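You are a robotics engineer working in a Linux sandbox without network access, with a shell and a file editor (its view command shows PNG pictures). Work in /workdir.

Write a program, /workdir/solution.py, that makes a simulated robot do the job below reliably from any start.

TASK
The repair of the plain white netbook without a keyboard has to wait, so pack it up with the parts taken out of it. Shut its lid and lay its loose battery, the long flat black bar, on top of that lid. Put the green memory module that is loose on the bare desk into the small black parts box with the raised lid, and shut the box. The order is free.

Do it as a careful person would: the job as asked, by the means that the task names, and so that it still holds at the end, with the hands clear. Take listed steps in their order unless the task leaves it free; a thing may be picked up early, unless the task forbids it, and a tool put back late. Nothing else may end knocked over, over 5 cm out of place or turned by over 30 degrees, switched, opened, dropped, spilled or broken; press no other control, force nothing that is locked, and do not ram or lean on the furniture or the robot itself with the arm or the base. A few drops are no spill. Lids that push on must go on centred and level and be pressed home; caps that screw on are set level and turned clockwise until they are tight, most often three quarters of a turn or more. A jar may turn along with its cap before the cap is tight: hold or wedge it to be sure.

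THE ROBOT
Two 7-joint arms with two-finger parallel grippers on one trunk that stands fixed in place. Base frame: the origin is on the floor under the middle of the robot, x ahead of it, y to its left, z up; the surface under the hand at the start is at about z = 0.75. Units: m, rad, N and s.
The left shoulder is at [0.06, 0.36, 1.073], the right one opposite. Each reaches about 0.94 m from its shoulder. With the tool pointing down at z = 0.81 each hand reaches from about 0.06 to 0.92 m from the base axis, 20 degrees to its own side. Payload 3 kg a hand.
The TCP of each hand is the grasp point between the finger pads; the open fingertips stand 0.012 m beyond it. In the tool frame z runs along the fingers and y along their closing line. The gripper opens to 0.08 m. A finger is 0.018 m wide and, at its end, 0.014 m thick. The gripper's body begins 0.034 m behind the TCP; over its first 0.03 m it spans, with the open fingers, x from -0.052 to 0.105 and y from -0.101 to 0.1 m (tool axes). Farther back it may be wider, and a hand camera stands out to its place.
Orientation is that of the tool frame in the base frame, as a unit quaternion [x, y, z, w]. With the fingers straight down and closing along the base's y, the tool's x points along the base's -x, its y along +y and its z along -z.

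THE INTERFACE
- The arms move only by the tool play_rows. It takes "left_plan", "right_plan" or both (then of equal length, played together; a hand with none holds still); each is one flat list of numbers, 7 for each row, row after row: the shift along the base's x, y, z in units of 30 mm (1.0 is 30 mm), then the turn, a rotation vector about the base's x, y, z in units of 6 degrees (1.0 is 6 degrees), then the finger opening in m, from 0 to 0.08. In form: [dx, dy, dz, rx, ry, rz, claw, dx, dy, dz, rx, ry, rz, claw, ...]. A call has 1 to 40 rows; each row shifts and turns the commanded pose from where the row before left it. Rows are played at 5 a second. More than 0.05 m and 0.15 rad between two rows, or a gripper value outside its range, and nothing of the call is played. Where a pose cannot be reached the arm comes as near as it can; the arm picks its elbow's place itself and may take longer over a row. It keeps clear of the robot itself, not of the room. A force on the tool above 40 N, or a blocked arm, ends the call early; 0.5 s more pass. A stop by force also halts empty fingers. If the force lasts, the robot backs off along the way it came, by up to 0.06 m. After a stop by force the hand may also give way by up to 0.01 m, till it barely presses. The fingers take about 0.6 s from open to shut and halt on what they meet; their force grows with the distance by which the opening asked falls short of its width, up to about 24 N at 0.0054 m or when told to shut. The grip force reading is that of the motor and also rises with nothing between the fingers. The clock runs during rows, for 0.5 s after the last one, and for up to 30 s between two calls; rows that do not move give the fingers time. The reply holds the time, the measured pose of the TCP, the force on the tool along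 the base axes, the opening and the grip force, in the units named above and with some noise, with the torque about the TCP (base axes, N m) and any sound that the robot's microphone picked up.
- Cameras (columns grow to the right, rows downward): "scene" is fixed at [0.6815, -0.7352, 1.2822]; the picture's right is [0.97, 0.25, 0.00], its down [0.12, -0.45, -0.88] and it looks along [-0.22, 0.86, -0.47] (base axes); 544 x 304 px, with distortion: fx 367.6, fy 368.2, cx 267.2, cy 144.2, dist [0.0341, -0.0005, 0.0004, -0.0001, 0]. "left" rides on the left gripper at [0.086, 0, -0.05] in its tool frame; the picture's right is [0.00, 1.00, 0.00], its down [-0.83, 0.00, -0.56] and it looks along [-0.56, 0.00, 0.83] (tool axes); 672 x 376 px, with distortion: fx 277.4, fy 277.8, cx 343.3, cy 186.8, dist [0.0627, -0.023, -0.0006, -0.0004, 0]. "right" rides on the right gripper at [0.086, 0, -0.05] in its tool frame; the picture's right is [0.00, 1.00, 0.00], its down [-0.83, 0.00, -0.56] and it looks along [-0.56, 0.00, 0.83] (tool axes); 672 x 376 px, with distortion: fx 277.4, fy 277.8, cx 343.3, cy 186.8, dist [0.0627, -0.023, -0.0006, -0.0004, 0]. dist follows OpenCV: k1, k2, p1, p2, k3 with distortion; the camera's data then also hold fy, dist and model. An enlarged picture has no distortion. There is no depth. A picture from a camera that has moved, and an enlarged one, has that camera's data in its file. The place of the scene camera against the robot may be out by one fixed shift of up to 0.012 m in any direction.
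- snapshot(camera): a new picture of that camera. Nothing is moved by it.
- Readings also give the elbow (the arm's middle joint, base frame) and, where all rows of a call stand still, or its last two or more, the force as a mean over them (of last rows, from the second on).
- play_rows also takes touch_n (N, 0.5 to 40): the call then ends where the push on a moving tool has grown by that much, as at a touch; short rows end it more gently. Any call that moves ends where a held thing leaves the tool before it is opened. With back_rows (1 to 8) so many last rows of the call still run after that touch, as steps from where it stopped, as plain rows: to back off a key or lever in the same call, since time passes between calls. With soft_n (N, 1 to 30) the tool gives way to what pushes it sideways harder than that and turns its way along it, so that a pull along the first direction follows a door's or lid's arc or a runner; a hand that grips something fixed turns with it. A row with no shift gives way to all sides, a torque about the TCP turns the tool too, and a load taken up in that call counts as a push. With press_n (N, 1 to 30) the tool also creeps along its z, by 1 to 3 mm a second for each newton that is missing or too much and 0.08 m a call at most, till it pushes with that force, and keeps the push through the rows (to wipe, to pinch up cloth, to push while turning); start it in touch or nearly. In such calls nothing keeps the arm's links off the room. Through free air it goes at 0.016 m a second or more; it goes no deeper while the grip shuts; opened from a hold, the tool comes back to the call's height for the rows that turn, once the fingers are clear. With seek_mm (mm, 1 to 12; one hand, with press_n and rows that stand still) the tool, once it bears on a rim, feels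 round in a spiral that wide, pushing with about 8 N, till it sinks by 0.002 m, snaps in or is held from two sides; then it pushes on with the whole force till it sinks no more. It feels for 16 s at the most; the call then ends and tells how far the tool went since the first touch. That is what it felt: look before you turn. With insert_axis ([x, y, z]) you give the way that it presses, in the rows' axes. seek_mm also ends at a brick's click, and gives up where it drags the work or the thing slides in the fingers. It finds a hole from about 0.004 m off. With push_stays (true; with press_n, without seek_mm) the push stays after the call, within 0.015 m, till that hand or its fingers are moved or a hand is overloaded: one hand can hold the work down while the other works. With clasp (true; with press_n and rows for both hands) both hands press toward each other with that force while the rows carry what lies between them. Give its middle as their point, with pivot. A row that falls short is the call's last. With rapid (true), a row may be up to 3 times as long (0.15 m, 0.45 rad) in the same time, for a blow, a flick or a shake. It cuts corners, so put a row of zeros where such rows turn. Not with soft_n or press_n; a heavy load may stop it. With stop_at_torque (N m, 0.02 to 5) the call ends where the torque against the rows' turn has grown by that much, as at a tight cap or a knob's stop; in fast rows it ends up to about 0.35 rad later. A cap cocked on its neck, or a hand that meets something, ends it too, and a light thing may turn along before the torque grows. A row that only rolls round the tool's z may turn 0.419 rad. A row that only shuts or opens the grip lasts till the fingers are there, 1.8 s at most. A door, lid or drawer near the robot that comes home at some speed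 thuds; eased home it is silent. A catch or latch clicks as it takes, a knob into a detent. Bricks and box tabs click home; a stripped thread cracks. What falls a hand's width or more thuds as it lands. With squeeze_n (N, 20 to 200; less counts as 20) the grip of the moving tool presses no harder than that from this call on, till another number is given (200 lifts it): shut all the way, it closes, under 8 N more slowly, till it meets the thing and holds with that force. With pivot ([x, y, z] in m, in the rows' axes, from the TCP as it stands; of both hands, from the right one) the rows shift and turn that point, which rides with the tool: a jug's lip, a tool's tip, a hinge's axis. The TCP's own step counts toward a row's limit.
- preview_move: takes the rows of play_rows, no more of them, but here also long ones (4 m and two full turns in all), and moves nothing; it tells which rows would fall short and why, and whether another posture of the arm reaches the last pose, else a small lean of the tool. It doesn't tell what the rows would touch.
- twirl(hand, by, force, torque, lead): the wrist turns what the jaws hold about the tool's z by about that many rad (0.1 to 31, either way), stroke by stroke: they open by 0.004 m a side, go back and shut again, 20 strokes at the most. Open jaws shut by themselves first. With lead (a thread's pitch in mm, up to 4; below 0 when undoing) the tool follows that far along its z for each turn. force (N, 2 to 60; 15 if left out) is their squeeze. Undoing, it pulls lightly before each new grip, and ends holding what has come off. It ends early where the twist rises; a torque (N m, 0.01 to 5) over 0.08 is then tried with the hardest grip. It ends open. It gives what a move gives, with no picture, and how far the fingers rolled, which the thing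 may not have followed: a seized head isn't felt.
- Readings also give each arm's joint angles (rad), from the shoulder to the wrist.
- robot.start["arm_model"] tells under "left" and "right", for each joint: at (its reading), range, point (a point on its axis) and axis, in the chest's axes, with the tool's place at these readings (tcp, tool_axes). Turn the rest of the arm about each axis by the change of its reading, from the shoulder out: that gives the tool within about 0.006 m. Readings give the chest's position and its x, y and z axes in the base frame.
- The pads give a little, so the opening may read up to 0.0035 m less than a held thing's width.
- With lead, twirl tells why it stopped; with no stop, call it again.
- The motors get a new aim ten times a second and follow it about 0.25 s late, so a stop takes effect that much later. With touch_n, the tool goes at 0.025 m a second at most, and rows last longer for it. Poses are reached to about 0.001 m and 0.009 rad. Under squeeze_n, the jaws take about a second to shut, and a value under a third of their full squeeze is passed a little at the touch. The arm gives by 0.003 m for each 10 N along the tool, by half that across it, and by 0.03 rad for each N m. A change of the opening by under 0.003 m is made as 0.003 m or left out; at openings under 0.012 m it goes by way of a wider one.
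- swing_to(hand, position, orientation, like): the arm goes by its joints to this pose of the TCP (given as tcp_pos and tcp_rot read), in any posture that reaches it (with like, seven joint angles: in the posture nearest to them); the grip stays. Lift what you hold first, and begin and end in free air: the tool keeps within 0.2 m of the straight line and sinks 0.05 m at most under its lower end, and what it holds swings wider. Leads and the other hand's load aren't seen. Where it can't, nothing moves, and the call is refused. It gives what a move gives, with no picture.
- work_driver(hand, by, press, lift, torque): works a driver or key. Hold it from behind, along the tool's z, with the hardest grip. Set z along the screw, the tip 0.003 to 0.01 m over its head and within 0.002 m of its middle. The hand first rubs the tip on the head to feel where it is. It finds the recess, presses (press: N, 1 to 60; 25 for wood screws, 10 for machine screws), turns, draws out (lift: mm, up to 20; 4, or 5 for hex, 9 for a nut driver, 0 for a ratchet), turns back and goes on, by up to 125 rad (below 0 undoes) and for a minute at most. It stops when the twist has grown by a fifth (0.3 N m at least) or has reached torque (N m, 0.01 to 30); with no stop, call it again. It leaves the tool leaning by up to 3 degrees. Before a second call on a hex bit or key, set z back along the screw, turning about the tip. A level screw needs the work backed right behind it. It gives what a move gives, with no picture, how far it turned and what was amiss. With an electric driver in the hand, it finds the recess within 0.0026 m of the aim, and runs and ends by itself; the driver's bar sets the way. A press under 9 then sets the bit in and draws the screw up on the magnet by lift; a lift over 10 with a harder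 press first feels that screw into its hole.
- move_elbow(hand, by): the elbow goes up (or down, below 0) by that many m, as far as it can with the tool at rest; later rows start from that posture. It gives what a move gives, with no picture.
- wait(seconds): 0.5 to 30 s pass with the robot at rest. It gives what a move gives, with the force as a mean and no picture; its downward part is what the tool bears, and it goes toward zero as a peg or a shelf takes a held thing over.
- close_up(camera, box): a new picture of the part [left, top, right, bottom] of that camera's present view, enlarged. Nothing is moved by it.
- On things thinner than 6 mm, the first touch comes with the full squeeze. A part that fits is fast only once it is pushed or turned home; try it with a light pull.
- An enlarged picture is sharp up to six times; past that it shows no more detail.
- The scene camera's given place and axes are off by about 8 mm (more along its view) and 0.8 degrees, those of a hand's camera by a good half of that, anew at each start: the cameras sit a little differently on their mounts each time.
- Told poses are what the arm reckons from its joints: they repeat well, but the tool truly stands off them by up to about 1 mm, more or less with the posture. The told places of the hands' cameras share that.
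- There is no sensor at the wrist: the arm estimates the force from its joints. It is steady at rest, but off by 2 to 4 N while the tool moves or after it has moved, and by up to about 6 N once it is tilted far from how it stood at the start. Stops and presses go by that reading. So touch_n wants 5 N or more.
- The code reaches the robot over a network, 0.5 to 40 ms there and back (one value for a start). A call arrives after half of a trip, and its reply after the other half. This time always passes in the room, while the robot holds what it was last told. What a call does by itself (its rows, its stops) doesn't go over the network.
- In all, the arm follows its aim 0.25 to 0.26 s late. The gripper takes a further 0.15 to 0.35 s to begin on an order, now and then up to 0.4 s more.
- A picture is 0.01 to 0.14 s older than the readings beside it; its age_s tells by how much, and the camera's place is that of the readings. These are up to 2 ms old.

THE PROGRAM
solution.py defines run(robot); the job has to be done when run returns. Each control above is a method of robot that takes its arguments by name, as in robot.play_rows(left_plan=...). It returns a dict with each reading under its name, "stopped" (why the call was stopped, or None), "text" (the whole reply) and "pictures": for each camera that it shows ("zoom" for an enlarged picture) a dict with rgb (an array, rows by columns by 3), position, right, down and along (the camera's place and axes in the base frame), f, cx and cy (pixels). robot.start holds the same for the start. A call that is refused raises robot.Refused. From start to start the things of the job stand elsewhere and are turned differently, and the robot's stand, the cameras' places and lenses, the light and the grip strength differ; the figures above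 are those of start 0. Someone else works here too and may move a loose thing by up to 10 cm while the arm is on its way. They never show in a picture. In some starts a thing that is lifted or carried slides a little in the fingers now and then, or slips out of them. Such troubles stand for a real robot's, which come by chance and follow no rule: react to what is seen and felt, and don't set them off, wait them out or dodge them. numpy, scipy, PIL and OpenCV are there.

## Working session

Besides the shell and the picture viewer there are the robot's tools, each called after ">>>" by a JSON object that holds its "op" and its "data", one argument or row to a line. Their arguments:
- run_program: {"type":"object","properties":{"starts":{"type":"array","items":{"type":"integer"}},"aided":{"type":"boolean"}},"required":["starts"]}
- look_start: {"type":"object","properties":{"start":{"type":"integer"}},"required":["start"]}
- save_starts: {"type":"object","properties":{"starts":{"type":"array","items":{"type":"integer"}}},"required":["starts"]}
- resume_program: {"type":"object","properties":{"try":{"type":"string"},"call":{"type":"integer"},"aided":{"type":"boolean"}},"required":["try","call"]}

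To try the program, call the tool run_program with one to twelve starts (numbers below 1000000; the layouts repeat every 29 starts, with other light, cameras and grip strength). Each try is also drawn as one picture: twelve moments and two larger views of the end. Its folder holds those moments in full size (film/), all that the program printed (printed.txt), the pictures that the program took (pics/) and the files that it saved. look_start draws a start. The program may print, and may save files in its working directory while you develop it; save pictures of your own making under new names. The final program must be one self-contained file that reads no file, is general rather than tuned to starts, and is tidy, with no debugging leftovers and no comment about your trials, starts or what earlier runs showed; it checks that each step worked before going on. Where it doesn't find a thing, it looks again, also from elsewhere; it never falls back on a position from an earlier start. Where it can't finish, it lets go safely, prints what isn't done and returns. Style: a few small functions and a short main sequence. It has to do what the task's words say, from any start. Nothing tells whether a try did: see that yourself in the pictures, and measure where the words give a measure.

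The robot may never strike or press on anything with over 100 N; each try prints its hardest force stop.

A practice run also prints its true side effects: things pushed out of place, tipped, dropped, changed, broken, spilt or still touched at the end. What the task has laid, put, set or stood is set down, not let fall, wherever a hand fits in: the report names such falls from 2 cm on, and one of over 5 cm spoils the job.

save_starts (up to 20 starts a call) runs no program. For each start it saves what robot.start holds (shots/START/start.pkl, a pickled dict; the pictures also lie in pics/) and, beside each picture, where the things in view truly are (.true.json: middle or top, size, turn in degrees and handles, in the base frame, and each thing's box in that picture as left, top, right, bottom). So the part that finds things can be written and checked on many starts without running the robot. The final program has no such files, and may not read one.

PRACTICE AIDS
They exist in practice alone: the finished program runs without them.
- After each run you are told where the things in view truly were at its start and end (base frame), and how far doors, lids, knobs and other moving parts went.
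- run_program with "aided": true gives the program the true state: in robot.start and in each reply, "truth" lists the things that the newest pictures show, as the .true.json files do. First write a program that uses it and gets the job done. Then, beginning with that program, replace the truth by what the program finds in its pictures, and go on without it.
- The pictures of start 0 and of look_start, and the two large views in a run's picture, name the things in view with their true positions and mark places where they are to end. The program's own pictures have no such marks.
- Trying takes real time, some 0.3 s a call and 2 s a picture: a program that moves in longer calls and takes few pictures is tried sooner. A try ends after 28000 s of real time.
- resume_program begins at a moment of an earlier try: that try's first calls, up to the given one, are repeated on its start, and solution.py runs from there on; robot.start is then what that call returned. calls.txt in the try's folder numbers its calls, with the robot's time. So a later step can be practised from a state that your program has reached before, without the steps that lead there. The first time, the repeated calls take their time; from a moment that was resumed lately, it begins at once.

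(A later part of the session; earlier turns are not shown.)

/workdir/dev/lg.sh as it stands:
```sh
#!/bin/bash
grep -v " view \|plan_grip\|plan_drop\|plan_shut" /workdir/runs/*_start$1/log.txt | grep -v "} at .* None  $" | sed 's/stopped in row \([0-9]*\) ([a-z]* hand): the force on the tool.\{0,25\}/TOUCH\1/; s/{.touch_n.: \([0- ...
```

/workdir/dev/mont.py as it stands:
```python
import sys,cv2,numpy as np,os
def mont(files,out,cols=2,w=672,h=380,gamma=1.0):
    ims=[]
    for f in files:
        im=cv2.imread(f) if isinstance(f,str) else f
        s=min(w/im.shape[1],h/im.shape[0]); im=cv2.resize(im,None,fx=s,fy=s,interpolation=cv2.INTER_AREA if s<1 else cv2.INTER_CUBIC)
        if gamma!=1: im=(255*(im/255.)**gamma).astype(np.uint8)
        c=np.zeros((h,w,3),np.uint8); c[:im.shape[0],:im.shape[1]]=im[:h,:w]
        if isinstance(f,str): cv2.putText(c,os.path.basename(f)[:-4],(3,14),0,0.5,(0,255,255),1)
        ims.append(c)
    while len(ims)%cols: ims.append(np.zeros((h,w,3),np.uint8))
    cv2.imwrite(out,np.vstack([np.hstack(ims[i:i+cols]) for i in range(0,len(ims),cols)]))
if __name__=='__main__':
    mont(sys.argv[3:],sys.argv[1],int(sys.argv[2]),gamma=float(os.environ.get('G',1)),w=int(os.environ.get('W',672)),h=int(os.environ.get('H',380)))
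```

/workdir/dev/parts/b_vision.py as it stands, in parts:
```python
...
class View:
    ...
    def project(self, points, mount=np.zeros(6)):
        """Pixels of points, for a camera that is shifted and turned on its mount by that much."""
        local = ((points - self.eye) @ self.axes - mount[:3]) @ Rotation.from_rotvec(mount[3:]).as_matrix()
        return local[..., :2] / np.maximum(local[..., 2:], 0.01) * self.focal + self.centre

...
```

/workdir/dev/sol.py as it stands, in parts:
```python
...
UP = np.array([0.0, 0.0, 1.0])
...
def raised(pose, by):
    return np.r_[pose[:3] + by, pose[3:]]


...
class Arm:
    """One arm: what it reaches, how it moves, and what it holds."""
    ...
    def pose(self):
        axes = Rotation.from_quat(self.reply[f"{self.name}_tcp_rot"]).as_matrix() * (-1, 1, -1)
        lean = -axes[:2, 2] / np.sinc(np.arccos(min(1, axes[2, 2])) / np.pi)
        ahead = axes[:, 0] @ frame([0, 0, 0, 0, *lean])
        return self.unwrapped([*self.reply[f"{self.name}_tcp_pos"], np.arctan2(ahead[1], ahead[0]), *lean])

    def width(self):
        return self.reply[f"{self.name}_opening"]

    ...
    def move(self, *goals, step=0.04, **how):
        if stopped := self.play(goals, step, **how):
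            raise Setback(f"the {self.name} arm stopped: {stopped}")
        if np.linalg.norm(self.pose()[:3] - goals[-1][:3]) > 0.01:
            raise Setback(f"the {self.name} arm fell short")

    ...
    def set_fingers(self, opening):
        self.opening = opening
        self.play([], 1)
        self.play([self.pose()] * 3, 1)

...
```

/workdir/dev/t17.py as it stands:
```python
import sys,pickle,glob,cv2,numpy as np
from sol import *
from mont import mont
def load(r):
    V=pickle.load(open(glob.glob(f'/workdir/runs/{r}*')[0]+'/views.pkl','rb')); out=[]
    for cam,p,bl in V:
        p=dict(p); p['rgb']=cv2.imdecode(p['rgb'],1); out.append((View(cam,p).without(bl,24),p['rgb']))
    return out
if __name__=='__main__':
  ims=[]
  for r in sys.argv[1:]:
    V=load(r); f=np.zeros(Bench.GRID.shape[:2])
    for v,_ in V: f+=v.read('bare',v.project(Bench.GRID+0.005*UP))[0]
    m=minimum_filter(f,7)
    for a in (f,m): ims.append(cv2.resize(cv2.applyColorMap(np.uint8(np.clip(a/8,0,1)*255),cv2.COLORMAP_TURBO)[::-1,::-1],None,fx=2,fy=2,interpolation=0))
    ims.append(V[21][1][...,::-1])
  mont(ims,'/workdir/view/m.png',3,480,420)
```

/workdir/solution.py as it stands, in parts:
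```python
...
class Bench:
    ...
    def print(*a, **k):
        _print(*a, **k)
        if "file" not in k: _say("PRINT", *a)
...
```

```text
truly, at the end (base frame, m): plain netbook lid middle [0.317, 0.2, 0.783], turned to -0.0 degrees (shut 0.0, open 115.0); netbook battery middle [0.315, 0.2, 0.797], turned -41.0 degrees; plain netbook middle [0.318, 0.2, 0.761], turned -62.0 degrees; memory module middle [0.82, -0.021, 0.76], turned -39.0 degrees; parts box middle [0.814, -0.024, 0.767], turned -126.0 degrees; parts box lid middle [0.813, -0.024, 0.784], turned to -0.0 degrees (shut 0.0, open 105.0); toothbrush middle [0.392, -0.533, 0.756], turned 21.0 degrees; dusting brush middle [0.368, -0.481, 0.756], turned 23.0 degrees; long flat screwdriver middle [0.434, -0.566, 0.763], turned 30.0 degrees; charging plug middle [0.586, -0.46, 0.756], turned 8.0 degrees; screw tin middle [0.393, -0.286, 0.764], turned -90.0 degrees; volume dial middle [0.678, 0.322, 0.869], turned to 60.0 degrees (shut 0.0, open 240.0); precision screwdriver middle [0.58, -0.335, 0.761], turned -90.0 degrees; spare netbook keyboard middle [0.335, -0.78, 0.752], turned -86.0 degrees; power supply switch middle [0.721, -0.397, 0.837], turned to -12.0 degrees (shut -12.0, open 12.0)
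truly, parts that move: plain netbook lid turns from 0 (shut) to 115 (open) degrees: 134.3 at the start, -0 to 134.3 on the way, -0 at the end; parts box lid turns from 0 (shut) to 105 (open) degrees: 100 at the start, -0 to 103.2 on the way, -0 at the end; volume dial turns from 0 (shut) to 240 (open) degrees: 60 at the start, 60 to 60 on the way, 60 at the end; mode switch slides from 0 (shut) to 18 (open) mm: 0 at the start, 0 to 0 on the way, 0 at the end; disc lid turns from 0 (shut) to 80 (open) degrees: -0 at the start, -0 to -0 on the way, -0 at the end; tuning dial turns from 0 (shut) to 240 (open) degrees: 60 at the start, 60 to 60 on the way, 60 at the end; play button slides from 0 (shut) to 2 (open) mm: -0 at the start, -0 to -0 on the way, -0 at the end; carrying handle turns from 0 (shut) to 90 (open) degrees: -0 at the start, -0 to -0 on the way, -0 at the end
Setback: the left hand lost what it held

start 591: the program ran to its end; ended at 537 s after 175 calls; force stops 1, the hardest at 40 N; side effects: none; picture: runs/024_start591/film.png
truly, at the start (base frame, m): plain netbook lid middle [0.448, 0.272, 0.843], turned to 134.3 degrees (shut 0.0, open 115.0); netbook battery middle [0.55, -0.225, 0.759], turned 0.0 degrees; plain netbook middle [0.32, 0.202, 0.761], turned -61.0 degrees; memory module middle [0.34, -0.15, 0.752], turned -90.0 degrees; parts box middle [0.783, 0.002, 0.765], turned 4.0 degrees; parts box lid middle [0.778, 0.068, 0.835], turned to 100.0 degrees (shut 0.0, open 105.0); volume dial middle [0.678, 0.322, 0.869], turned to 60.0 degrees (shut 0.0, open 240.0); mode switch middle [0.705, 0.329, 0.866], slid to 0.0 (shut 0.0, open 0.018); disc lid middle [0.689, 0.232, 0.865], turned to -0.0 degrees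 (shut 0.0, open 80.0); tuning dial middle [0.678, 0.142, 0.869], turned to 60.0 degrees (shut 0.0, open 240.0); carrying handle middle [0.754, 0.232, 0.85], turned to -0.0 degrees (shut 0.0, open 90.0); play button middle [0.706, 0.144, 0.863], slid to -0.0 (shut 0.0, open 0.002); cd radio middle [0.682, 0.232, 0.806], turned -90.0 degrees; stickered netbook lid middle [0.498, -0.032, 0.782], turned to -0.0 degrees (shut 0.0, open 115.0); stickered netbook top cover middle [0.493, -0.033, 0.765], turned -80.0 degrees; stickered netbook middle [0.505, -0.031, 0.762], turned -80.0 degrees
truly, at the end (base frame, m): plain netbook lid middle [0.318, 0.201, 0.783], turned to -0.0 degrees (shut 0.0, open 115.0); netbook battery middle [0.317, 0.2, 0.797], turned -41.0 degrees; plain netbook middle [0.318, 0.201, 0.761], turned -61.0 degrees; memory module middle [0.782, 0.003, 0.759], turned -86.0 degrees; parts box middle [0.778, 0.002, 0.765], turned 4.0 degrees; parts box lid middle [0.778, 0.001, 0.783], turned to -0.0 degrees (shut 0.0, open 105.0); toothbrush middle [0.392, -0.533, 0.756], turned 21.0 degrees; dusting brush middle [0.368, -0.481, 0.756], turned 23.0 degrees; long flat screwdriver middle [0.434, -0.566, 0.763], turned 30.0 degrees; charging plug middle [0.586, -0.46, 0.756], turned 8.0 degrees; screw tin middle [0.393, -0.286, 0.764], turned -90.0 degrees; volume dial middle [0.678, 0.322, 0.869], turned to 60.0 degrees (shut 0.0, open 240.0); precision screwdriver middle [0.58, -0.337, 0.761], turned -90.0 degrees; voltage dial middle [0.723, -0.472, 0.842], turned to 0.0 degrees (shut 0.0, open 240.0); spare netbook keyboard middle [0.335, -0.78, 0.752], turned -86.0 degrees; mode switch middle [0.705, 0.329, 0.866], slid to 0.0 (shut 0.0, open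 0.018)
truly, parts that move: plain netbook lid turns from 0 (shut) to 115 (open) degrees: 134.3 at the start, -0 to 134.3 on the way, -0 at the end; parts box lid turns from 0 (shut) to 105 (open) degrees: 100 at the start, -0 to 100.1 on the way, -0 at the end; volume dial turns from 0 (shut) to 240 (open) degrees: 60 at the start, 60 to 60 on the way, 60 at the end; mode switch slides from 0 (shut) to 18 (open) mm: 0 at the start, 0 to 0 on the way, 0 at the end; disc lid turns from 0 (shut) to 80 (open) degrees: -0 at the start, -0 to -0 on the way, -0 at the end; tuning dial turns from 0 (shut) to 240 (open) degrees: 60 at the start, 60 to 60 on the way, 60 at the end; carrying handle turns from 0 (shut) to 90 (open) degrees: -0 at the start, -0 to -0 on the way, -0 at the end; play button slides from 0 (shut) to 2 (open) mm: -0 at the start, -0 to -0 on the way, -0 at the end
Setback: the memory module is not in the fingers

start 592: the program ran to its end; ended at 522 s after 166 calls; force stops 0; side effects: none; picture: runs/024_start592/film.png
truly, at the start (base frame, m): plain netbook lid middle [0.448, 0.272, 0.843], turned to 134.3 degrees (shut 0.0, open 115.0); netbook battery middle [0.55, -0.225, 0.759], turned 0.0 degrees; plain netbook middle [0.32, 0.202, 0.761], turned -61.0 degrees; memory module middle [0.34, -0.15, 0.752], turned -90.0 degrees; parts box middle [0.777, -0.043, 0.765], turned -84.0 degrees; parts box lid middle [0.843, -0.037, 0.835], turned to 100.0 degrees (shut 0.0, open 105.0); volume dial middle [0.678, 0.322, 0.869], turned to 60.0 degrees (shut 0.0, open 240.0); disc lid middle [0.689, 0.232, 0.865], turned to -0.0 degrees (shut 0.0, open 80.0); mode switch middle [0.705, 0.329, 0.866], slid to 0.0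 (shut 0.0, open 0.018); tuning dial middle [0.678, 0.142, 0.869], turned to 60.0 degrees (shut 0.0, open 240.0); play button middle [0.706, 0.144, 0.863], slid to -0.0 (shut 0.0, open 0.002); carrying handle middle [0.754, 0.232, 0.85], turned to -0.0 degrees (shut 0.0, open 90.0); cd radio middle [0.682, 0.232, 0.806], turned -90.0 degrees; cross bit middle [0.58, -0.265, 0.758], turned -90.0 degrees; power supply switch middle [0.721, -0.397, 0.837], turned to -12.0 degrees (shut -12.0, open 12.0); stickered netbook lid middle [0.498, -0.032, 0.782], turned to -0.0 degrees (shut 0.0, open 115.0)
truly, at the end (base frame, m): plain netbook lid middle [0.317, 0.2, 0.783], turned to -0.0 degrees (shut 0.0, open 115.0); memory module middle [0.78, -0.042, 0.759], turned -175.0 degrees; parts box middle [0.78, -0.04, 0.765], turned -85.0 degrees; parts box lid middle [0.779, -0.04, 0.783], turned to -0.0 degrees (shut 0.0, open 105.0); toothbrush middle [0.392, -0.533, 0.756], turned 21.0 degrees; dusting brush middle [0.368, -0.481, 0.756], turned 23.0 degrees; long flat screwdriver middle [0.434, -0.566, 0.763], turned 30.0 degrees; charging plug middle [0.586, -0.46, 0.756], turned 8.0 degrees; screw tin middle [0.393, -0.286, 0.764], turned -90.0 degrees; volume dial middle [0.678, 0.322, 0.869], turned to 60.0 degrees (shut 0.0, open 240.0); precision screwdriver middle [0.58, -0.335, 0.761], turned -90.0 degrees; voltage dial middle [0.723, -0.472, 0.842], turned to 0.0 degrees (shut 0.0, open 240.0); spare netbook keyboard middle [0.335, -0.78, 0.752], turned -86.0 degrees; power supply switch middle [0.721, -0.397, 0.837], turned to -12.0 degrees (shut -12.0, open 12.0)
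truly, parts that move: plain netbook lid turns from 0 (shut) to 115 (open) degrees: 134.3 at the start, -0 to 134.3 on the way, -0 at the end; parts box lid turns from 0 (shut) to 105 (open) degrees: 100 at the start, -0 to 100.1 on the way, -0 at the end; volume dial turns from 0 (shut) to 240 (open) degrees: 60 at the start, 60 to 60 on the way, 60 at the end; disc lid turns from 0 (shut) to 80 (open) degrees: -0 at the start, -0 to -0 on the way, -0 at the end; mode switch slides from 0 (shut) to 18 (open) mm: 0 at the start, 0 to 0 on the way, 0 at the end; tuning dial turns from 0 (shut) to 240 (open) degrees: 60 at the start, 60 to 60 on the way, 60 at the end; play button slides from 0 (shut) to 2 (open) mm: -0 at the start, -0 to -0 on the way, -0 at the end; carrying handle turns from 0 (shut) to 90 (open) degrees: -0 at the start, -0 to -0 on the way, -0 at the end
Setback: the right hand lost what it held

start 596: the program ran to its end; ended at 800 s after 269 calls; force stops 0; side effects: memory module was let fall 4 cm into its place; picture: runs/024_start596/film.png
truly, at the start (base frame, m): plain netbook lid middle [0.448, 0.272, 0.843], turned to 134.3 degrees (shut 0.0, open 115.0); netbook battery middle [0.55, -0.225, 0.759], turned 0.0 degrees; plain netbook middle [0.32, 0.202, 0.761], turned -61.0 degrees; memory module middle [0.34, -0.15, 0.752], turned -90.0 degrees; parts box middle [0.782, 0.006, 0.765], turned -2.0 degrees; parts box lid middle [0.785, 0.077, 0.834], turned to 105.0 degrees (shut 0.0, open 105.0); cross bit middle [0.58, -0.265, 0.758], turned -90.0 degrees; volume dial middle [0.678, 0.322, 0.869], turned to 60.0 degrees (shut 0.0, open 240.0); disc lid middle [0.689, 0.232, 0.865], turned to -0.0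 degrees (shut 0.0, open 80.0); stickered netbook lid middle [0.498, -0.032, 0.782], turned to -0.0 degrees (shut 0.0, open 115.0); screw tin middle [0.393, -0.286, 0.764], turned -90.0 degrees; precision screwdriver middle [0.58, -0.334, 0.761], turned -90.0 degrees; stickered netbook top cover middle [0.493, -0.033, 0.765], turned -80.0 degrees; mode switch middle [0.705, 0.329, 0.866], slid to 0.0 (shut 0.0, open 0.018); plain netbook power button middle [0.428, 0.139, 0.776], slid to -0.0 (shut 0.0, open 0.001); tuning dial middle [0.678, 0.142, 0.869], turned to 60.0 degrees (shut 0.0, open 240.0)
truly, at the end (base frame, m): plain netbook lid middle [0.318, 0.2, 0.783], turned to -0.0 degrees (shut 0.0, open 115.0); netbook battery middle [0.315, 0.2, 0.797], turned -41.0 degrees; plain netbook middle [0.319, 0.2, 0.761], turned -62.0 degrees; parts box middle [0.779, 0.008, 0.765], turned -4.0 degrees; parts box lid middle [0.784, 0.079, 0.834], turned to 105.0 degrees (shut 0.0, open 105.0); toothbrush middle [0.392, -0.533, 0.756], turned 21.0 degrees; dusting brush middle [0.368, -0.481, 0.756], turned 23.0 degrees; long flat screwdriver middle [0.434, -0.566, 0.763], turned 30.0 degrees; touchpad connector strip middle [0.374, 0.434, 0.75], turned -38.0 degrees; charging plug middle [0.586, -0.46, 0.756], turned 8.0 degrees; screw tin middle [0.393, -0.286, 0.764], turned -90.0 degrees; volume dial middle [0.678, 0.322, 0.869], turned to 60.0 degrees (shut 0.0, open 240.0); precision screwdriver middle [0.58, -0.334, 0.761], turned -90.0 degrees; voltage dial middle [0.723, -0.472, 0.842], turned to 0.0 degrees (shut 0.0, open 240.0); spare netbook keyboard middle [0.335, -0.78, 0.752], turned -86.0 degrees; mode switch middle [0.705, 0.329, 0.866], slid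 to 0.0 (shut 0.0, open 0.018)
truly, parts that move: plain netbook lid turns from 0 (shut) to 115 (open) degrees: 134.3 at the start, -0 to 134.3 on the way, -0 at the end; parts box lid turns from 0 (shut) to 105 (open) degrees: 105 at the start, 105 to 105 on the way, 105 at the end; volume dial turns from 0 (shut) to 240 (open) degrees: 60 at the start, 60 to 60 on the way, 60 at the end; disc lid turns from 0 (shut) to 80 (open) degrees: -0 at the start, -0 to -0 on the way, -0 at the end; stickered netbook lid turns from 0 (shut) to 115 (open) degrees: -0 at the start, -0 to -0 on the way, -0 at the end; mode switch slides from 0 (shut) to 18 (open) mm: 0 at the start, 0 to 0 on the way, 0 at the end; plain netbook power button slides from 0 (shut) to 1 (open) mm: -0 at the start, -0 to -0 on the way, -0 at the end; tuning dial turns from 0 (shut) to 240 (open) degrees: 60 at the start, 60 to 60 on the way, 60 at the end
Setback: the right hand lost what it held
Setback: the right hand lost what it held
Setback: the memory module is not in the fingers
Setback: the memory module is not in the fingers
Setback: the memory module was not found
Setback: the memory module was not found
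Setback: the memory module was not found
Setback: the memory module was not found
Setback: the memory module was not found
Not done: put the memory module into the box
Not done: shut the box

start 599: the program ran to its end; ended at 434 s after 139 calls; force stops 1, the hardest at 40 N; side effects: none; picture: runs/024_start599/film.png
truly, at the start (base frame, m): plain netbook lid middle [0.448, 0.272, 0.843], turned to 134.3 degrees (shut 0.0, open 115.0); netbook battery middle [0.55, -0.225, 0.759], turned 0.0 degrees; plain netbook middle [0.32, 0.202, 0.761], turned -61.0 degrees; memory module middle [0.34, -0.15, 0.752], turned -90.0 degrees; parts box middle [0.825, -0.045, 0.768], turned 21.0 degrees; parts box lid middle [0.796, 0.02, 0.837], turned to 105.0 degrees (shut 0.0, open 105.0); volume dial middle [0.678, 0.322, 0.869], turned to 60.0 degrees (shut 0.0, open 240.0); disc lid middle [0.689, 0.232, 0.865], turned to -0.0 degrees (shut 0.0, open 80.0); mode switch middle [0.705, 0.329, 0.866], slid to 0.0 (shut 0.0, open 0.018); tuning dial middle [0.678, 0.142, 0.869], turned to 60.0 degrees (shut 0.0, open 240.0); play button middle [0.706, 0.144, 0.863], slid to -0.0 (shut 0.0, open 0.002); carrying handle middle [0.754, 0.232, 0.85], turned to -0.0 degrees (shut 0.0, open 90.0); cd radio middle [0.682, 0.232, 0.806], turned -90.0 degrees; cross bit middle [0.58, -0.265, 0.758], turned -90.0 degrees; stickered netbook lid middle [0.498, -0.032, 0.782], turned to -0.0 degrees (shut 0.0, open 115.0); stickered netbook top cover middle [0.493, -0.033, 0.765], turned -80.0 degrees
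truly, at the end (base frame, m): plain netbook lid middle [0.318, 0.201, 0.783], turned to -0.0 degrees (shut 0.0, open 115.0); netbook battery middle [0.316, 0.2, 0.797], turned -41.0 degrees; plain netbook middle [0.318, 0.201, 0.761], turned -61.0 degrees; memory module middle [0.831, -0.045, 0.762], turned -69.0 degrees; parts box middle [0.822, -0.047, 0.768], turned 21.0 degrees; parts box lid middle [0.822, -0.048, 0.786], turned to -0.0 degrees (shut 0.0, open 105.0); toothbrush middle [0.392, -0.533, 0.756], turned 21.0 degrees; dusting brush middle [0.368, -0.481, 0.756], turned 23.0 degrees; long flat screwdriver middle [0.434, -0.566, 0.763], turned 30.0 degrees; charging plug middle [0.586, -0.46, 0.756], turned 8.0 degrees; screw tin middle [0.393, -0.286, 0.764], turned -90.0 degrees; volume dial middle [0.678, 0.322, 0.869], turned to 60.0 degrees (shut 0.0, open 240.0); precision screwdriver middle [0.58, -0.337, 0.761], turned -90.0 degrees; spare netbook keyboard middle [0.335, -0.78, 0.752], turned -86.0 degrees; power supply switch middle [0.721, -0.397, 0.837], turned to -12.0 degrees (shut -12.0, open 12.0)
truly, parts that move: plain netbook lid turns from 0 (shut) to 115 (open) degrees: 134.3 at the start, -0 to 134.3 on the way, -0 at the end; parts box lid turns from 0 (shut) to 105 (open) degrees: 105 at the start, -0 to 105 on the way, -0 at the end; volume dial turns from 0 (shut) to 240 (open) degrees: 60 at the start, 60 to 60 on the way, 60 at the end; disc lid turns from 0 (shut) to 80 (open) degrees: -0 at the start, -0 to -0 on the way, -0 at the end; mode switch slides from 0 (shut) to 18 (open) mm: 0 at the start, 0 to 0 on the way, 0 at the end; tuning dial turns from 0 (shut) to 240 (open) degrees: 60 at the start, 60 to 60 on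 the way, 60 at the end; play button slides from 0 (shut) to 2 (open) mm: -0 at the start, -0 to -0 on the way, -0 at the end; carrying handle turns from 0 (shut) to 90 (open) degrees: -0 at the start, -0 to -0 on the way, -0 at the end

start 602: the program ran to its end; ended at 439 s after 141 calls; force stops 0; side effects: none; picture: runs/024_start602/film.png
truly, at the start (base frame, m): plain netbook lid middle [0.548, 0.272, 0.843], turned to 134.3 degrees (shut 0.0, open 115.0); netbook battery middle [0.65, -0.225, 0.759], turned 0.0 degrees; plain netbook middle [0.42, 0.202, 0.761], turned -61.0 degrees; memory module middle [0.44, -0.15, 0.752], turned -90.0 degrees; parts box middle [0.835, -0.056, 0.765], turned -10.0 degrees; parts box lid middle [0.846, 0.009, 0.835], turned to 100.0 degrees (shut 0.0, open 105.0); volume dial middle [0.778, 0.322, 0.869], turned to 60.0 degrees (shut 0.0, open 240.0); plain netbook top cover middle [0.415, 0.199, 0.765], turned -61.0 degrees; stickered netbook right touchpad button middle [0.509, -0.069, 0.775], slid to -0.0 (shut 0.0, open 0.001); plain netbook power button middle [0.528, 0.139, 0.776], slid to -0.0 (shut 0.0, open 0.001); disc lid middle [0.789, 0.232, 0.865], turned to -0.0 degrees (shut 0.0, open 80.0); stickered netbook left touchpad button middle [0.502, -0.029, 0.775], slid to -0.0 (shut 0.0, open 0.001); stickered netbook lid middle [0.598, -0.032, 0.782], turned to -0.0 degrees (shut 0.0, open 115.0); mode switch middle [0.805, 0.329, 0.866], slid to 0.0 (shut 0.0, open 0.018); tuning dial middle [0.778, 0.142, 0.869], turned to 60.0 degrees (shut 0.0, open 240.0); stickered netbook top cover middle [0.593, -0.033, 0.765], turned -80.0 degrees
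truly, at the end (base frame, m): plain netbook lid middle [0.418, 0.201, 0.783], turned to -0.0 degrees (shut 0.0, open 115.0); netbook battery middle [0.417, 0.2, 0.797], turned 98.0 degrees; plain netbook middle [0.418, 0.201, 0.761], turned -61.0 degrees; memory module middle [0.833, -0.057, 0.759], turned -101.0 degrees; parts box middle [0.827, -0.055, 0.765], turned -9.0 degrees; parts box lid middle [0.827, -0.056, 0.783], turned to -0.0 degrees (shut 0.0, open 105.0); toothbrush middle [0.492, -0.533, 0.756], turned 21.0 degrees; dusting brush middle [0.468, -0.481, 0.756], turned 23.0 degrees; touchpad connector strip middle [0.474, 0.434, 0.75], turned -38.0 degrees; long flat screwdriver middle [0.534, -0.566, 0.763], turned 30.0 degrees; screw tin middle [0.493, -0.286, 0.764], turned -90.0 degrees; spare netbook keyboard middle [0.435, -0.78, 0.752], turned -86.0 degrees
truly, parts that move: plain netbook lid turns from 0 (shut) to 115 (open) degrees: 134.3 at the start, -0 to 134.3 on the way, -0 at the end; parts box lid turns from 0 (shut) to 105 (open) degrees: 100 at the start, -0 to 100.1 on the way, -0 at the end; volume dial turns from 0 (shut) to 240 (open) degrees: 60 at the start, 60 to 60 on the way, 60 at the end; stickered netbook right touchpad button slides from 0 (shut) to 1 (open) mm: -0 at the start, -0 to -0 on the way, -0 at the end; plain netbook power button slides from 0 (shut) to 1 (open) mm: -0 at the start, -0 to -0 on the way, -0 at the end; disc lid turns from 0 (shut) to 80 (open) degrees: -0 at the start, -0 to -0 on the way, -0 at the end; stickered netbook left touchpad button slides from 0 (shut) to 1 (open) mm: -0 at the start, -0 to -0 on the way, -0 at the end; stickered netbook lid turns from 0 (shut) to 115 (open)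 degrees: -0 at the start, -0 to -0 on the way, -0 at the end
```

```bash
cd /workdir/dev; ./lg.sh 596 150 | sed -n '9,70p' | cut -c1-150; echo; ./lg.sh 591 150 | sed -n '11,22p'; grep -n " view " ../runs/024_start596/log.txt | awk '{printf "%s:%s ", $2,$4}'
```

```text
 241 play right t 181.4 tn10 at [ 0.55 -0.223 0.763 -0.014 -0.002 0.002] F [-1.1, -2.1, -0.5] open 0.0701 TOUCH5
 243 picked right offset -0.000 opening 0.070 pitch 0.00 skew 0.00
 245 play right t 187.2 {} at [ 0.55 -0.224 0.824 -0.008 0.002 0.002] F [-0.5, -1.0, -2.8] open 0.036 SLIP 
 245 PRINT Setback: the right hand lost what it held
 266 find netbook 3 views r 0.13 -> 211 [ 0.317 0.2 0.75 2.076 0.006 -0.001 -0.033]
 284 find battery 3 views r 0.13 -> 133 [ 0.549 -0.204 0.752 3.074 0.002 -0.001 0. ]
 356 play left t 263.4 tn6 at [ 0.567 -0.21 0.77 -0.072 0.006 0.002] F [1.3, -1.5, 1.1] open 0.0617 TOUCH7
 358 play left t 265.6 tn10 at [ 0.567 -0.21 0.769 -0.07 0.008 0.006] F [0.8, -1.4, 0.1] open 0.0617 TOUCH8
 361 picked left offset -0.018 opening 0.062 pitch 0.00 skew 0.00
 369 play left t 278.6 tn6 at [ 0.329 0.187 0.813 -0.721 0.004 0.009] F [1.4, -1.1, -3.0] open 0.0459 TOUCH3
 370 play left t 279.7 tn10 at [ 0.329 0.188 0.813 -0.721 0.002 -0.001] F [0.1, 0.1, -0.8] open 0.0459 TOUCH3
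 391 find netbook 3 views r 0.13 -> 211 [ 0.317 0.2 0.75 2.076 0.006 -0.001 -0.036]
 397 find battery 3 views r 0.13 -> 139 [ 0.314 0.2 0.779 2.43 0.005 -0.004 -0. ]
 413 find box 6 views r 0.48 -> 103 [ 0.783 0.01 0.75 -0.033 -0.002 0.005 1.817]
 446 find box 6 views r 0.13 -> 234 [ 0.781 0.008 0.75 -0.041 -0.002 0. 1.817]
 457 find module 6 views r 0.48 -> 28 [ 0.329 -0.145 0.738 1.573 0.001 0.001 -0. ]
 475 find module 3 views r 0.13 -> 68 [ 0.341 -0.149 0.74 1.559 0. -0. -0. ]
 540 play right t 392.0 tn6 at [ 0.341 -0.149 0.763 1.559 -0. -0.003] F [-0.8, -1.7, 0.2] open 0.0539 TOUCH12
 540 play right t 393.4 tn10 at [ 0.342 -0.149 0.763 1.557 0. 0.003] F [-2.7, -5.4, 8.4] open 0.0539 TOUCH4
 542 picked right offset 0.000 opening 0.054 pitch 0.00 skew 0.00
 547 play right t 402.5 {} at [0.784 0.006 0.805 1.54 0.076 0.163] F [-0.4, -2.2, -1.4] open 0.0 SLIP 
 547 PRINT Setback: the right hand lost what it held
 583 find box 6 views r 0.13 -> 241 [ 0.782 0.008 0.75 -0.042 -0.002 -0.002 1.811]
 591 find module 6 views r 0.13 -> 126 [ 0.786 -0.002 0.756 1.617 -0. 0. -0. ]
 641 play right t 476.0 tn6 at [ 0.783 -0.014 0.775 1.618 -0.006 0.197] F [-0.7, -2.6, 1.2] open 0.0459 TOUCH9
 643 play right t 478.2 tn10 at [ 0.784 -0.014 0.775 1.618 0.001 0.201] F [-0.7, -3.4, 3.7] open 0.0459 TOUCH8
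 648 PRINT Setback: the module is not in the fingers
 672 find box 6 views r 0.13 -> 228 [ 0.782 0.008 0.75 -0.04 -0.001 -0.004 1.808]
 674 find module 6 views r 0.13 -> 124 [ 0.785 -0.002 0.756 1.609 -0. 0.001 -0. ]
 695 play right t 558.3 tn6 at [ 0.791 -0.023 0.774 1.547 0.01 0.202] F [-0.7, -2.0, 1.2] open 0.0471 TOUCH12
 697 play right t 560.4 tn10 at [ 0.791 -0.023 0.774 1.547 0.014 0.204] F [-0.9, -0.9, 1.3] open 0.0471 TOUCH8
 701 PRINT Setback: the module is not in the fingers
 723 find box 6 views r 0.13 -> 208 [ 0.778 0.01 0.75 -0.066 -0.005 0.005 1.823]
 724 find module 6 views r 0.13 -> -21 [0.751 0.08 0.77 0. 0. 0. 0. ]
 744 find module 6 views r 0.13 -> -16 [0.819 0.072 0.78 3.037 0. 0. 0. ]
 764 find module 6 views r 0.48 -> 0 [0.136 0.424 0.82 1.571 0. 0. 0. ]
 778 find module 4 views r 0.48 -> 0 [ 0.612 -0.452 0.81 1.047 0. 0. 0. ]
 799 find module 8 views r 0.48 -> 0 [ 0.18 -0.3 0.76 0.628 0. 0. 0. ]
 799 PRINT Setback: the module was not found
 801 find box 6 views r 0.13 -> 210 [ 0.778 0.01 0.75 6.216 -0.007 0.002 1.818]
 802 find module 6 views r 0.13 -> -19 [0.815 0.072 0.78 3.037 0. 0. 0. ]
 802 find module 6 views r 0.13 -> -16 [0.819 0.072 0.78 3.037 0. 0. 0. ]
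 804 find module 6 views r 0.48 -> 0 [0.136 0.424 0.82 1.571 0. 0. 0. ]
 804 find module 4 views r 0.48 -> 0 [ 0.612 -0.452 0.81 1.047 0. 0. 0. ]
 806 find module 8 views r 0.48 -> 0 [ 0.18 -0.3 0.76 0.628 0. 0. 0. ]
 806 PRINT Setback: the module was not found
 808 find box 6 views r 0.13 -> 210 [ 0.778 0.01 0.75 6.216 -0.007 0.002 1.818]
 809 find module 6 views r 0.13 -> -19 [0.815 0.072 0.78 3.037 0. 0. 0. ]
 809 find module 6 views r 0.13 -> -16 [0.819 0.072 0.78 3.037 0. 0. 0. ]
 811 find module 6 views r 0.48 -> 0 [0.136 0.424 0.82 1.571 0. 0. 0. ]
 811 find module 4 views r 0.48 -> 0 [ 0.612 -0.452 0.81 1.047 0. 0. 0. ]
 813 find module 8 views r 0.48 -> 0 [ 0.18 -0.3 0.76 0.628 0. 0. 0. ]
 813 PRINT Setback: the module was not found
 815 find box 6 views r 0.13 -> 208 [ 0.778 0.01 0.75 6.216 -0.008 0.003 1.819]
 816 find module 6 views r 0.13 -> -19 [0.815 0.072 0.78 3.037 0. 0. 0. ]
 816 find module 6 views r 0.13 -> -16 [0.819 0.072 0.78 3.037 0. 0. 0. ]
 818 find module 6 views r 0.48 -> 0 [0.136 0.424 0.82 1.571 0. 0. 0. ]
 818 find module 4 views r 0.48 -> 0 [ 0.612 -0.452 0.81 1.047 0. 0. 0. ]
 820 find module 8 views r 0.48 -> 0 [ 0.18 -0.3 0.76 0.628 0. 0. 0. ]
 820 PRINT Setback: the module was not found
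 822 find box 6 views r 0.13 -> 210 [ 0.778 0.01 0.75 -0.066 -0.005 0.003 1.822]
 823 find module 6 views r 0.13 -> -21 [0.751 0.08 0.77 0. 0. 0. 0. ]

 239 play left t 199.4 tn6 at [ 0.317 0.201 0.807 -0.719 -0.024 -0.006] F [1.0, -0.2, -3.6] open 0.0459 TOUCH10
 240 play left t 200.6 tn10 at [ 0.317 0.201 0.807 -0.719 -0.032 -0.005] F [1.8, -1.2, -0.3] open 0.0459 TOUCH3
 259 find netbook 3 views r 0.13 -> 211 [ 0.317 0.201 0.752 2.071 -0.003 -0.008 -0.009]
 266 find battery 3 views r 0.13 -> 114 [ 0.316 0.201 0.788 2.418 0.004 -0.002 -0. ]
 283 find box 6 views r 0.48 -> 88 [ 0.781 0.002 0.75 0.087 -0.001 0.003 1.726]
 323 find box 6 views r 0.13 -> 222 [0.783 0.003 0.75 0.08 0.006 0.005 1.735]
 337 find module 6 views r 0.48 -> 43 [ 0.343 -0.151 0.752 1.577 0.001 -0. -0. ]
 352 find module 3 views r 0.13 -> 64 [ 0.34 -0.151 0.741 1.569 0. -0.001 0. ]
 406 play right t 312.2 tn6 at [ 0.34 -0.15 0.762 1.571 0. 0.003] F [-1.1, 0.3, 1.7] open 0.054 TOUCH12
 407 play right t 313.6 tn10 at [ 0.341 -0.151 0.762 1.568 0. 0.003] F [-0.8, 0.6, 0.4] open 0.054 TOUCH5
 410 PRINT Setback: the module is not in the fingers
 442 find box 6 views r 0.13 -> 191 [ 0.783 0.003 0.75 0.078 -0. 0.007 1.743]
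7:0 9:1 13:2 22:3 27:4 30:5 45:6 49:7 53:8 123:9 127:10 130:11 156:12 158:13 161:14 250:15 253:16 255:17 272:18 274:19 277:20 375:21 377:22 380:23 420:24 422:25 425:26 432:27 435:28 437:29 463:30 466:31 468:32 554:33 557:34 559:35 565:36 568:37 570:38 653:39 655:40 657:41 664:42 666:43 669:44 707:45 709:46 711:47 716:48 719:49 721:50 729:51 731:52 733:53 739:54 741:55 743:56 749:57 751:58 753:59 758:60 760:61 762:62 769:63 771:64 774:65 777:66 782:67 784:68 786:69 787:70 792:71 794:72 796:73 797:74 
```

```bash
cd /workdir/dev; cat > crop.py <<'E'
import sys
from t17 import *
r=sys.argv[1]; V=load(r); c=np.array(eval(sys.argv[2])); ims=[]
for i in eval(sys.argv[3]):
    v,rgb=V[i]; u,w=np.int32(v.project(c[None])[0]); h=90
    im=cv2.copyMakeBorder(rgb,h,h,h,h,0)[max(w,0):w+2*h,max(u,0):u+2*h,::-1]
    im=np.uint8(255*(im/255.)**0.7)
    ims.append(cv2.putText(cv2.resize(im,(300,300),interpolation=cv2.INTER_CUBIC),str(i),(5,20),0,.7,(0,255,255),2))
mont(ims,'/workdir/view/m.png',6,300,300)
E
python3 crop.py 024_start596 "(0.782,0.006,0.77)" "[33,34,35,36,37,38,45,46,47,48,49,50,51,52,53,54,55,56]"; grep "plan_grip" ../runs/024_start596/log.txt | tail -20 | cut -c1-120
```

```text
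  592 plan_grip left 0.0 22.89 [ 0.781  0.     0.77   1.617  0.009 -0.2  ] 0.046
  594 plan_grip left -0.009714285714285715 30.34 [0.781 0.008 0.768 1.468 0.    0.   ] 0.049036260827197725
  599 plan_grip left 0.009714285714285715 7.6 [ 0.782 -0.009  0.77   1.617  0.009 -0.2  ] 0.046
  603 plan_grip left -0.01942857142857143 69.03 [0.781 0.015 0.77  1.523 0.009 0.2  ] 0.04781967099527214
  607 plan_grip left 0.01942857142857143 10.78 [ 0.782 -0.019  0.77   1.648  0.015 -0.199] 0.04657579905570014
  610 plan_grip right 0.0 4.4 [ 0.782 -0.004  0.77   1.617 -0.009  0.2  ] 0.046
  614 plan_grip right -0.009714285714285715 8.3 [0.784 0.006 0.77  1.17  0.078 0.184] 0.049887811805553725
  618 plan_grip right 0.009714285714285715 2.34 [ 0.782 -0.014  0.77   1.617 -0.009  0.2  ] 0.046
  622 plan_grip right -0.01942857142857143 9.77 [0.781 0.015 0.77  1.523 0.009 0.2  ] 0.04781967099527214
  627 plan_grip right 0.01942857142857143 4.03 [ 0.786 -0.024  0.77   1.523  0.009  0.2  ] 0.05581967099527213
  674 plan_grip left 0.0 22.66 [ 0.781  0.001  0.77   1.609  0.008 -0.2  ] 0.046
  675 plan_grip left -0.009714285714285715 28.98 [0.781 0.009 0.768 1.46  0.    0.   ] 0.049036260827197725
  676 plan_grip left 0.009714285714285715 12.75 [ 0.782 -0.009  0.77   1.609  0.008 -0.2  ] 0.046
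  677 plan_grip left -0.01942857142857143 66.82 [0.78  0.016 0.77  1.515 0.011 0.2  ] 0.04781967099527214
  678 plan_grip left 0.01942857142857143 15.37 [ 0.782 -0.019  0.77   1.671  0.02  -0.199] 0.047181917935915266
  679 plan_grip right 0.0 6.05 [ 0.781 -0.003  0.77   1.342  0.045  0.195] 0.05201632274551435
  681 plan_grip right -0.009714285714285715 8.26 [0.788 0.004 0.77  1.162 0.079 0.184] 0.05788781180555372
  682 plan_grip right 0.009714285714285715 7.77 [ 0.789 -0.014  0.77   1.46   0.022  0.199] 0.049036260827197725
  683 plan_grip right -0.01942857142857143 9.45 [0.78  0.016 0.77  1.515 0.011 0.2  ] 0.04781967099527214
  684 plan_grip right 0.01942857142857143 6.34 [ 0.79  -0.024  0.77   1.546  0.005  0.2  ] 0.047181917935915266
```

View /workdir/view/m.png

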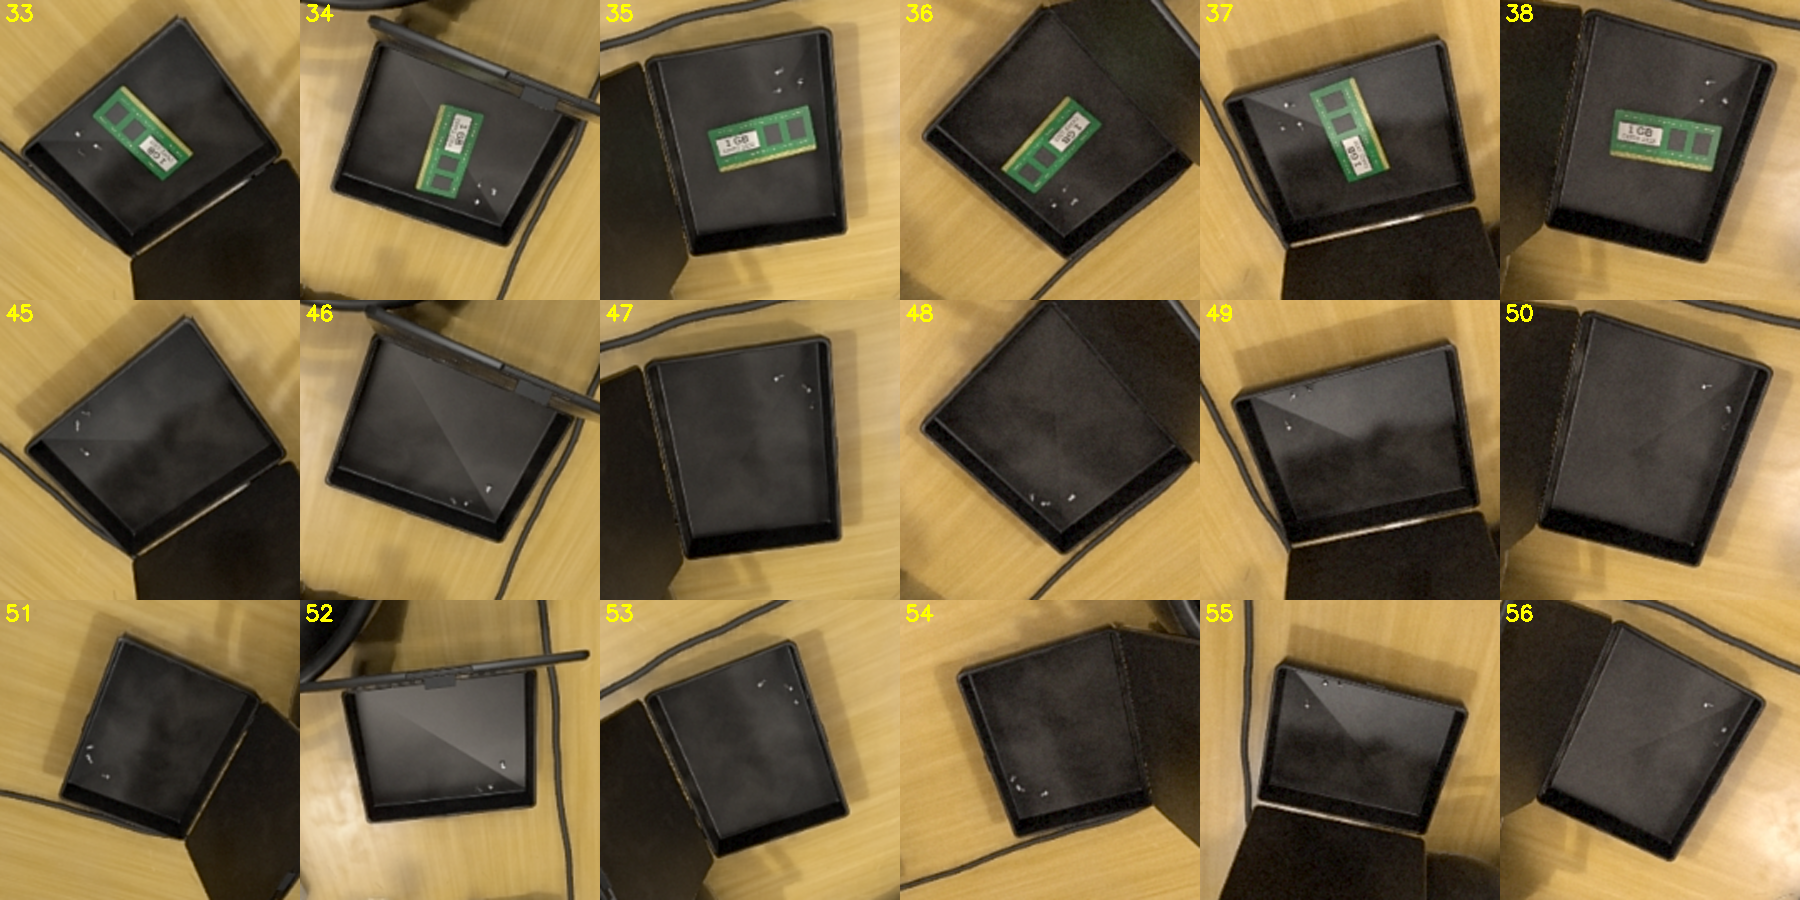

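```bash
cd /workdir/runs; grep " play " 024_start596/log.txt | awk '$5>470 && $5<572' | cut -c1-190; echo; grep " play " 024_start591/log.txt | awk '$5>310 && $5<325' | cut -c1-190;  awk '$2>555 && $2<570' 024_start596/calls.txt
```

```text
  639 play right t 470.5 {'touch_n': 9} at [ 0.782 -0.014  0.841  1.618 -0.007  0.198] F [-0.2, -2.5, -1.4] open 0.0459 None  
  640 play right t 473.6 {'touch_n': 6} at [ 0.783 -0.014  0.781  1.618 -0.007  0.198] F [0.0, -2.2, -0.5] open 0.0459 None  
  641 play right t 476.0 {'touch_n': 6} at [ 0.783 -0.014  0.775  1.618 -0.006  0.197] F [-0.7, -2.6, 1.2] open 0.0459 stopped in row 9 (right hand): the force on the tool changed by as muc 
  643 play right t 478.2 {'touch_n': 10} at [ 0.784 -0.014  0.775  1.618  0.001  0.201] F [-0.7, -3.4, 3.7] open 0.0459 stopped in row 8 (right hand): the force on the tool changed by as muc
  644 play right t 480.8 {} at [ 0.783 -0.014  0.775  1.616 -0.007  0.195] F [-1.2, -2.6, 4.2] open 0.0 None  
  646 play right t 483.3 {} at [ 0.783 -0.014  0.775  1.616 -0.007  0.192] F [-0.1, -2.7, 3.2] open 0.0118 None  
  693 play right t 552.4 {'touch_n': 9} at [ 0.789 -0.024  0.84   1.547  0.008  0.201] F [0.8, -2.4, -0.1] open 0.0471 None  
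  694 play right t 555.4 {'touch_n': 6} at [ 0.79  -0.023  0.782  1.547  0.001  0.203] F [-1.2, -3.3, -0.1] open 0.0471 None  
  695 play right t 558.3 {'touch_n': 6} at [ 0.791 -0.023  0.774  1.547  0.01   0.202] F [-0.7, -2.0, 1.2] open 0.0471 stopped in row 12 (right hand): the force on the tool changed by as mu 
  697 play right t 560.4 {'touch_n': 10} at [ 0.791 -0.023  0.774  1.547  0.014  0.204] F [-0.9, -0.9, 1.3] open 0.0471 stopped in row 8 (right hand): the force on the tool changed by as muc
  698 play right t 562.7 {} at [ 0.79  -0.023  0.772  1.547  0.007  0.2  ] F [-1.3, -1.8, -1.1] open 0.0 None  
  700 play right t 565.2 {} at [ 0.79  -0.023  0.773  1.545  0.001  0.2  ] F [-0.5, -2.3, -1.4] open 0.0121 None  

  406 play right t 312.2 {'touch_n': 6} at [ 0.34  -0.15   0.762  1.571  0.     0.003] F [-1.1, 0.3, 1.7] open 0.054 stopped in row 12 (right hand): the force on the tool changed by as mu  
  407 play right t 313.6 {'touch_n': 10} at [ 0.341 -0.151  0.762  1.568  0.     0.003] F [-0.8, 0.6, 0.4] open 0.054 stopped in row 5 (right hand): the force on the tool changed by as muc  
  408 play right t 315.9 {} at [ 0.341 -0.151  0.762  1.568  0.     0.003] F [-1.1, 0.4, 0.1] open 0.0 None  
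  409 play right t 318.3 {} at [ 0.341 -0.151  0.762  1.568  0.     0.003] F [-1.1, 0.3, 0.2] open 0.012 None  
178 555.4 s play_rows
179 558.3 s play_rows
180 560.4 s play_rows
181 561.3 s play_rows
182 562.7 s play_rows
183 564.0 s play_rows
184 565.2 s play_rows
185 566.5 s play_rows
186 568.2 s play_rows
```

View /workdir/runs/024_start596/film.png

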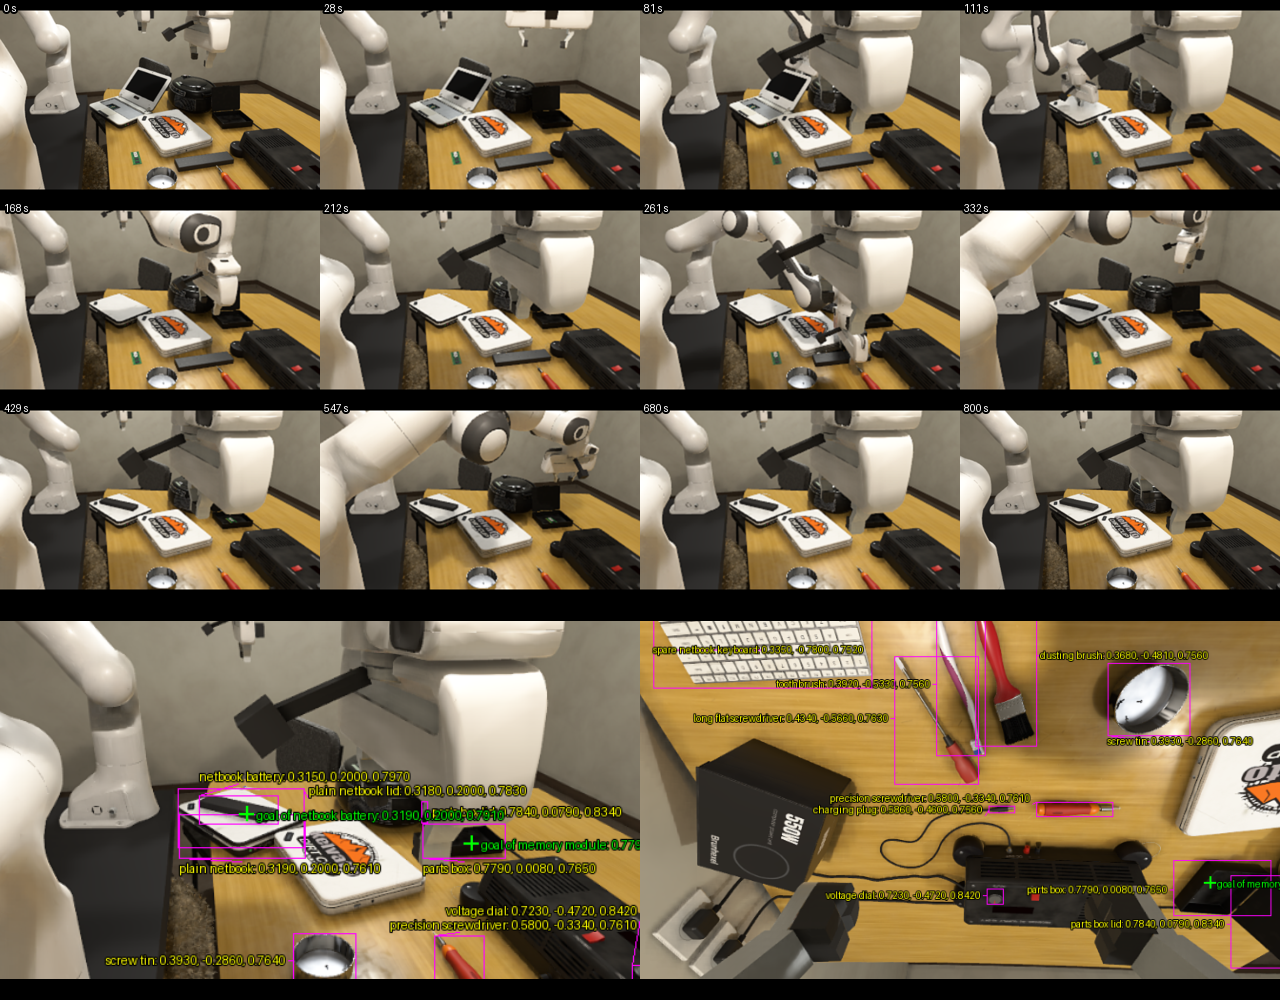

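```bash
cd /workdir/dev; ./lg.sh 591 150 | sed -n '23,29p'; cat > probe.py <<'E'


def run(robot):
    arm = Arm(robot, "right")
    def show(tag):
        r = robot.snapshot(camera="right")
        t = [x for x in (r.get("truth") or []) if "module" in str(x) or "parts box" in str(x)]
        print(tag, np.round(arm.pose(), 4), arm.width(), arm.reply["right_force"], str(t)[:700])
    arm.opening = 0.0471
    show("start")
    arm.move(raised(arm.pose(), 0.0004 * UP))
    show("lifted")
    for o in (0.04, 0.034, 0.03, 0.027, 0.02, 0.0):
        arm.set_fingers(o); show(o)
        print(arm.reply["text"][:300])
E
cat sol.py probe.py > ../solution.py
```

```text
 457 find module 3 views r 0.13 -> 69 [ 0.328 -0.084 0.744 1.561 0. -0.001 -0. ]
 527 play right t 409.6 tn6 at [ 0.327 -0.084 0.762 1.559 0.001 -0.001] F [-0.3, 0.4, -0.6] open 0.054 TOUCH12
 527 play right t 410.9 tn10 at [ 0.327 -0.084 0.762 1.559 -0. -0.003] F [-0.2, 0.7, -0.4] open 0.054 TOUCH4
 529 picked right offset -0.000 opening 0.054 pitch 0.00 skew 0.00
 538 play right t 425.1 tn6 at [0.786 0.001 0.776 1.653 0.056 0.194] F [-0.4, 0.4, -0.6] open 0.0297 TOUCH15
 541 play right t 427.4 tn10 at [0.786 0.001 0.773 1.653 0.056 0.194] F [0.3, -0.2, 1.1] open 0.0297 TOUCH9
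 575 find box 6 views r 0.13 -> 202 [ 0.777 0.003 0.749 0.079 -0.001 0.005 1.741]
```

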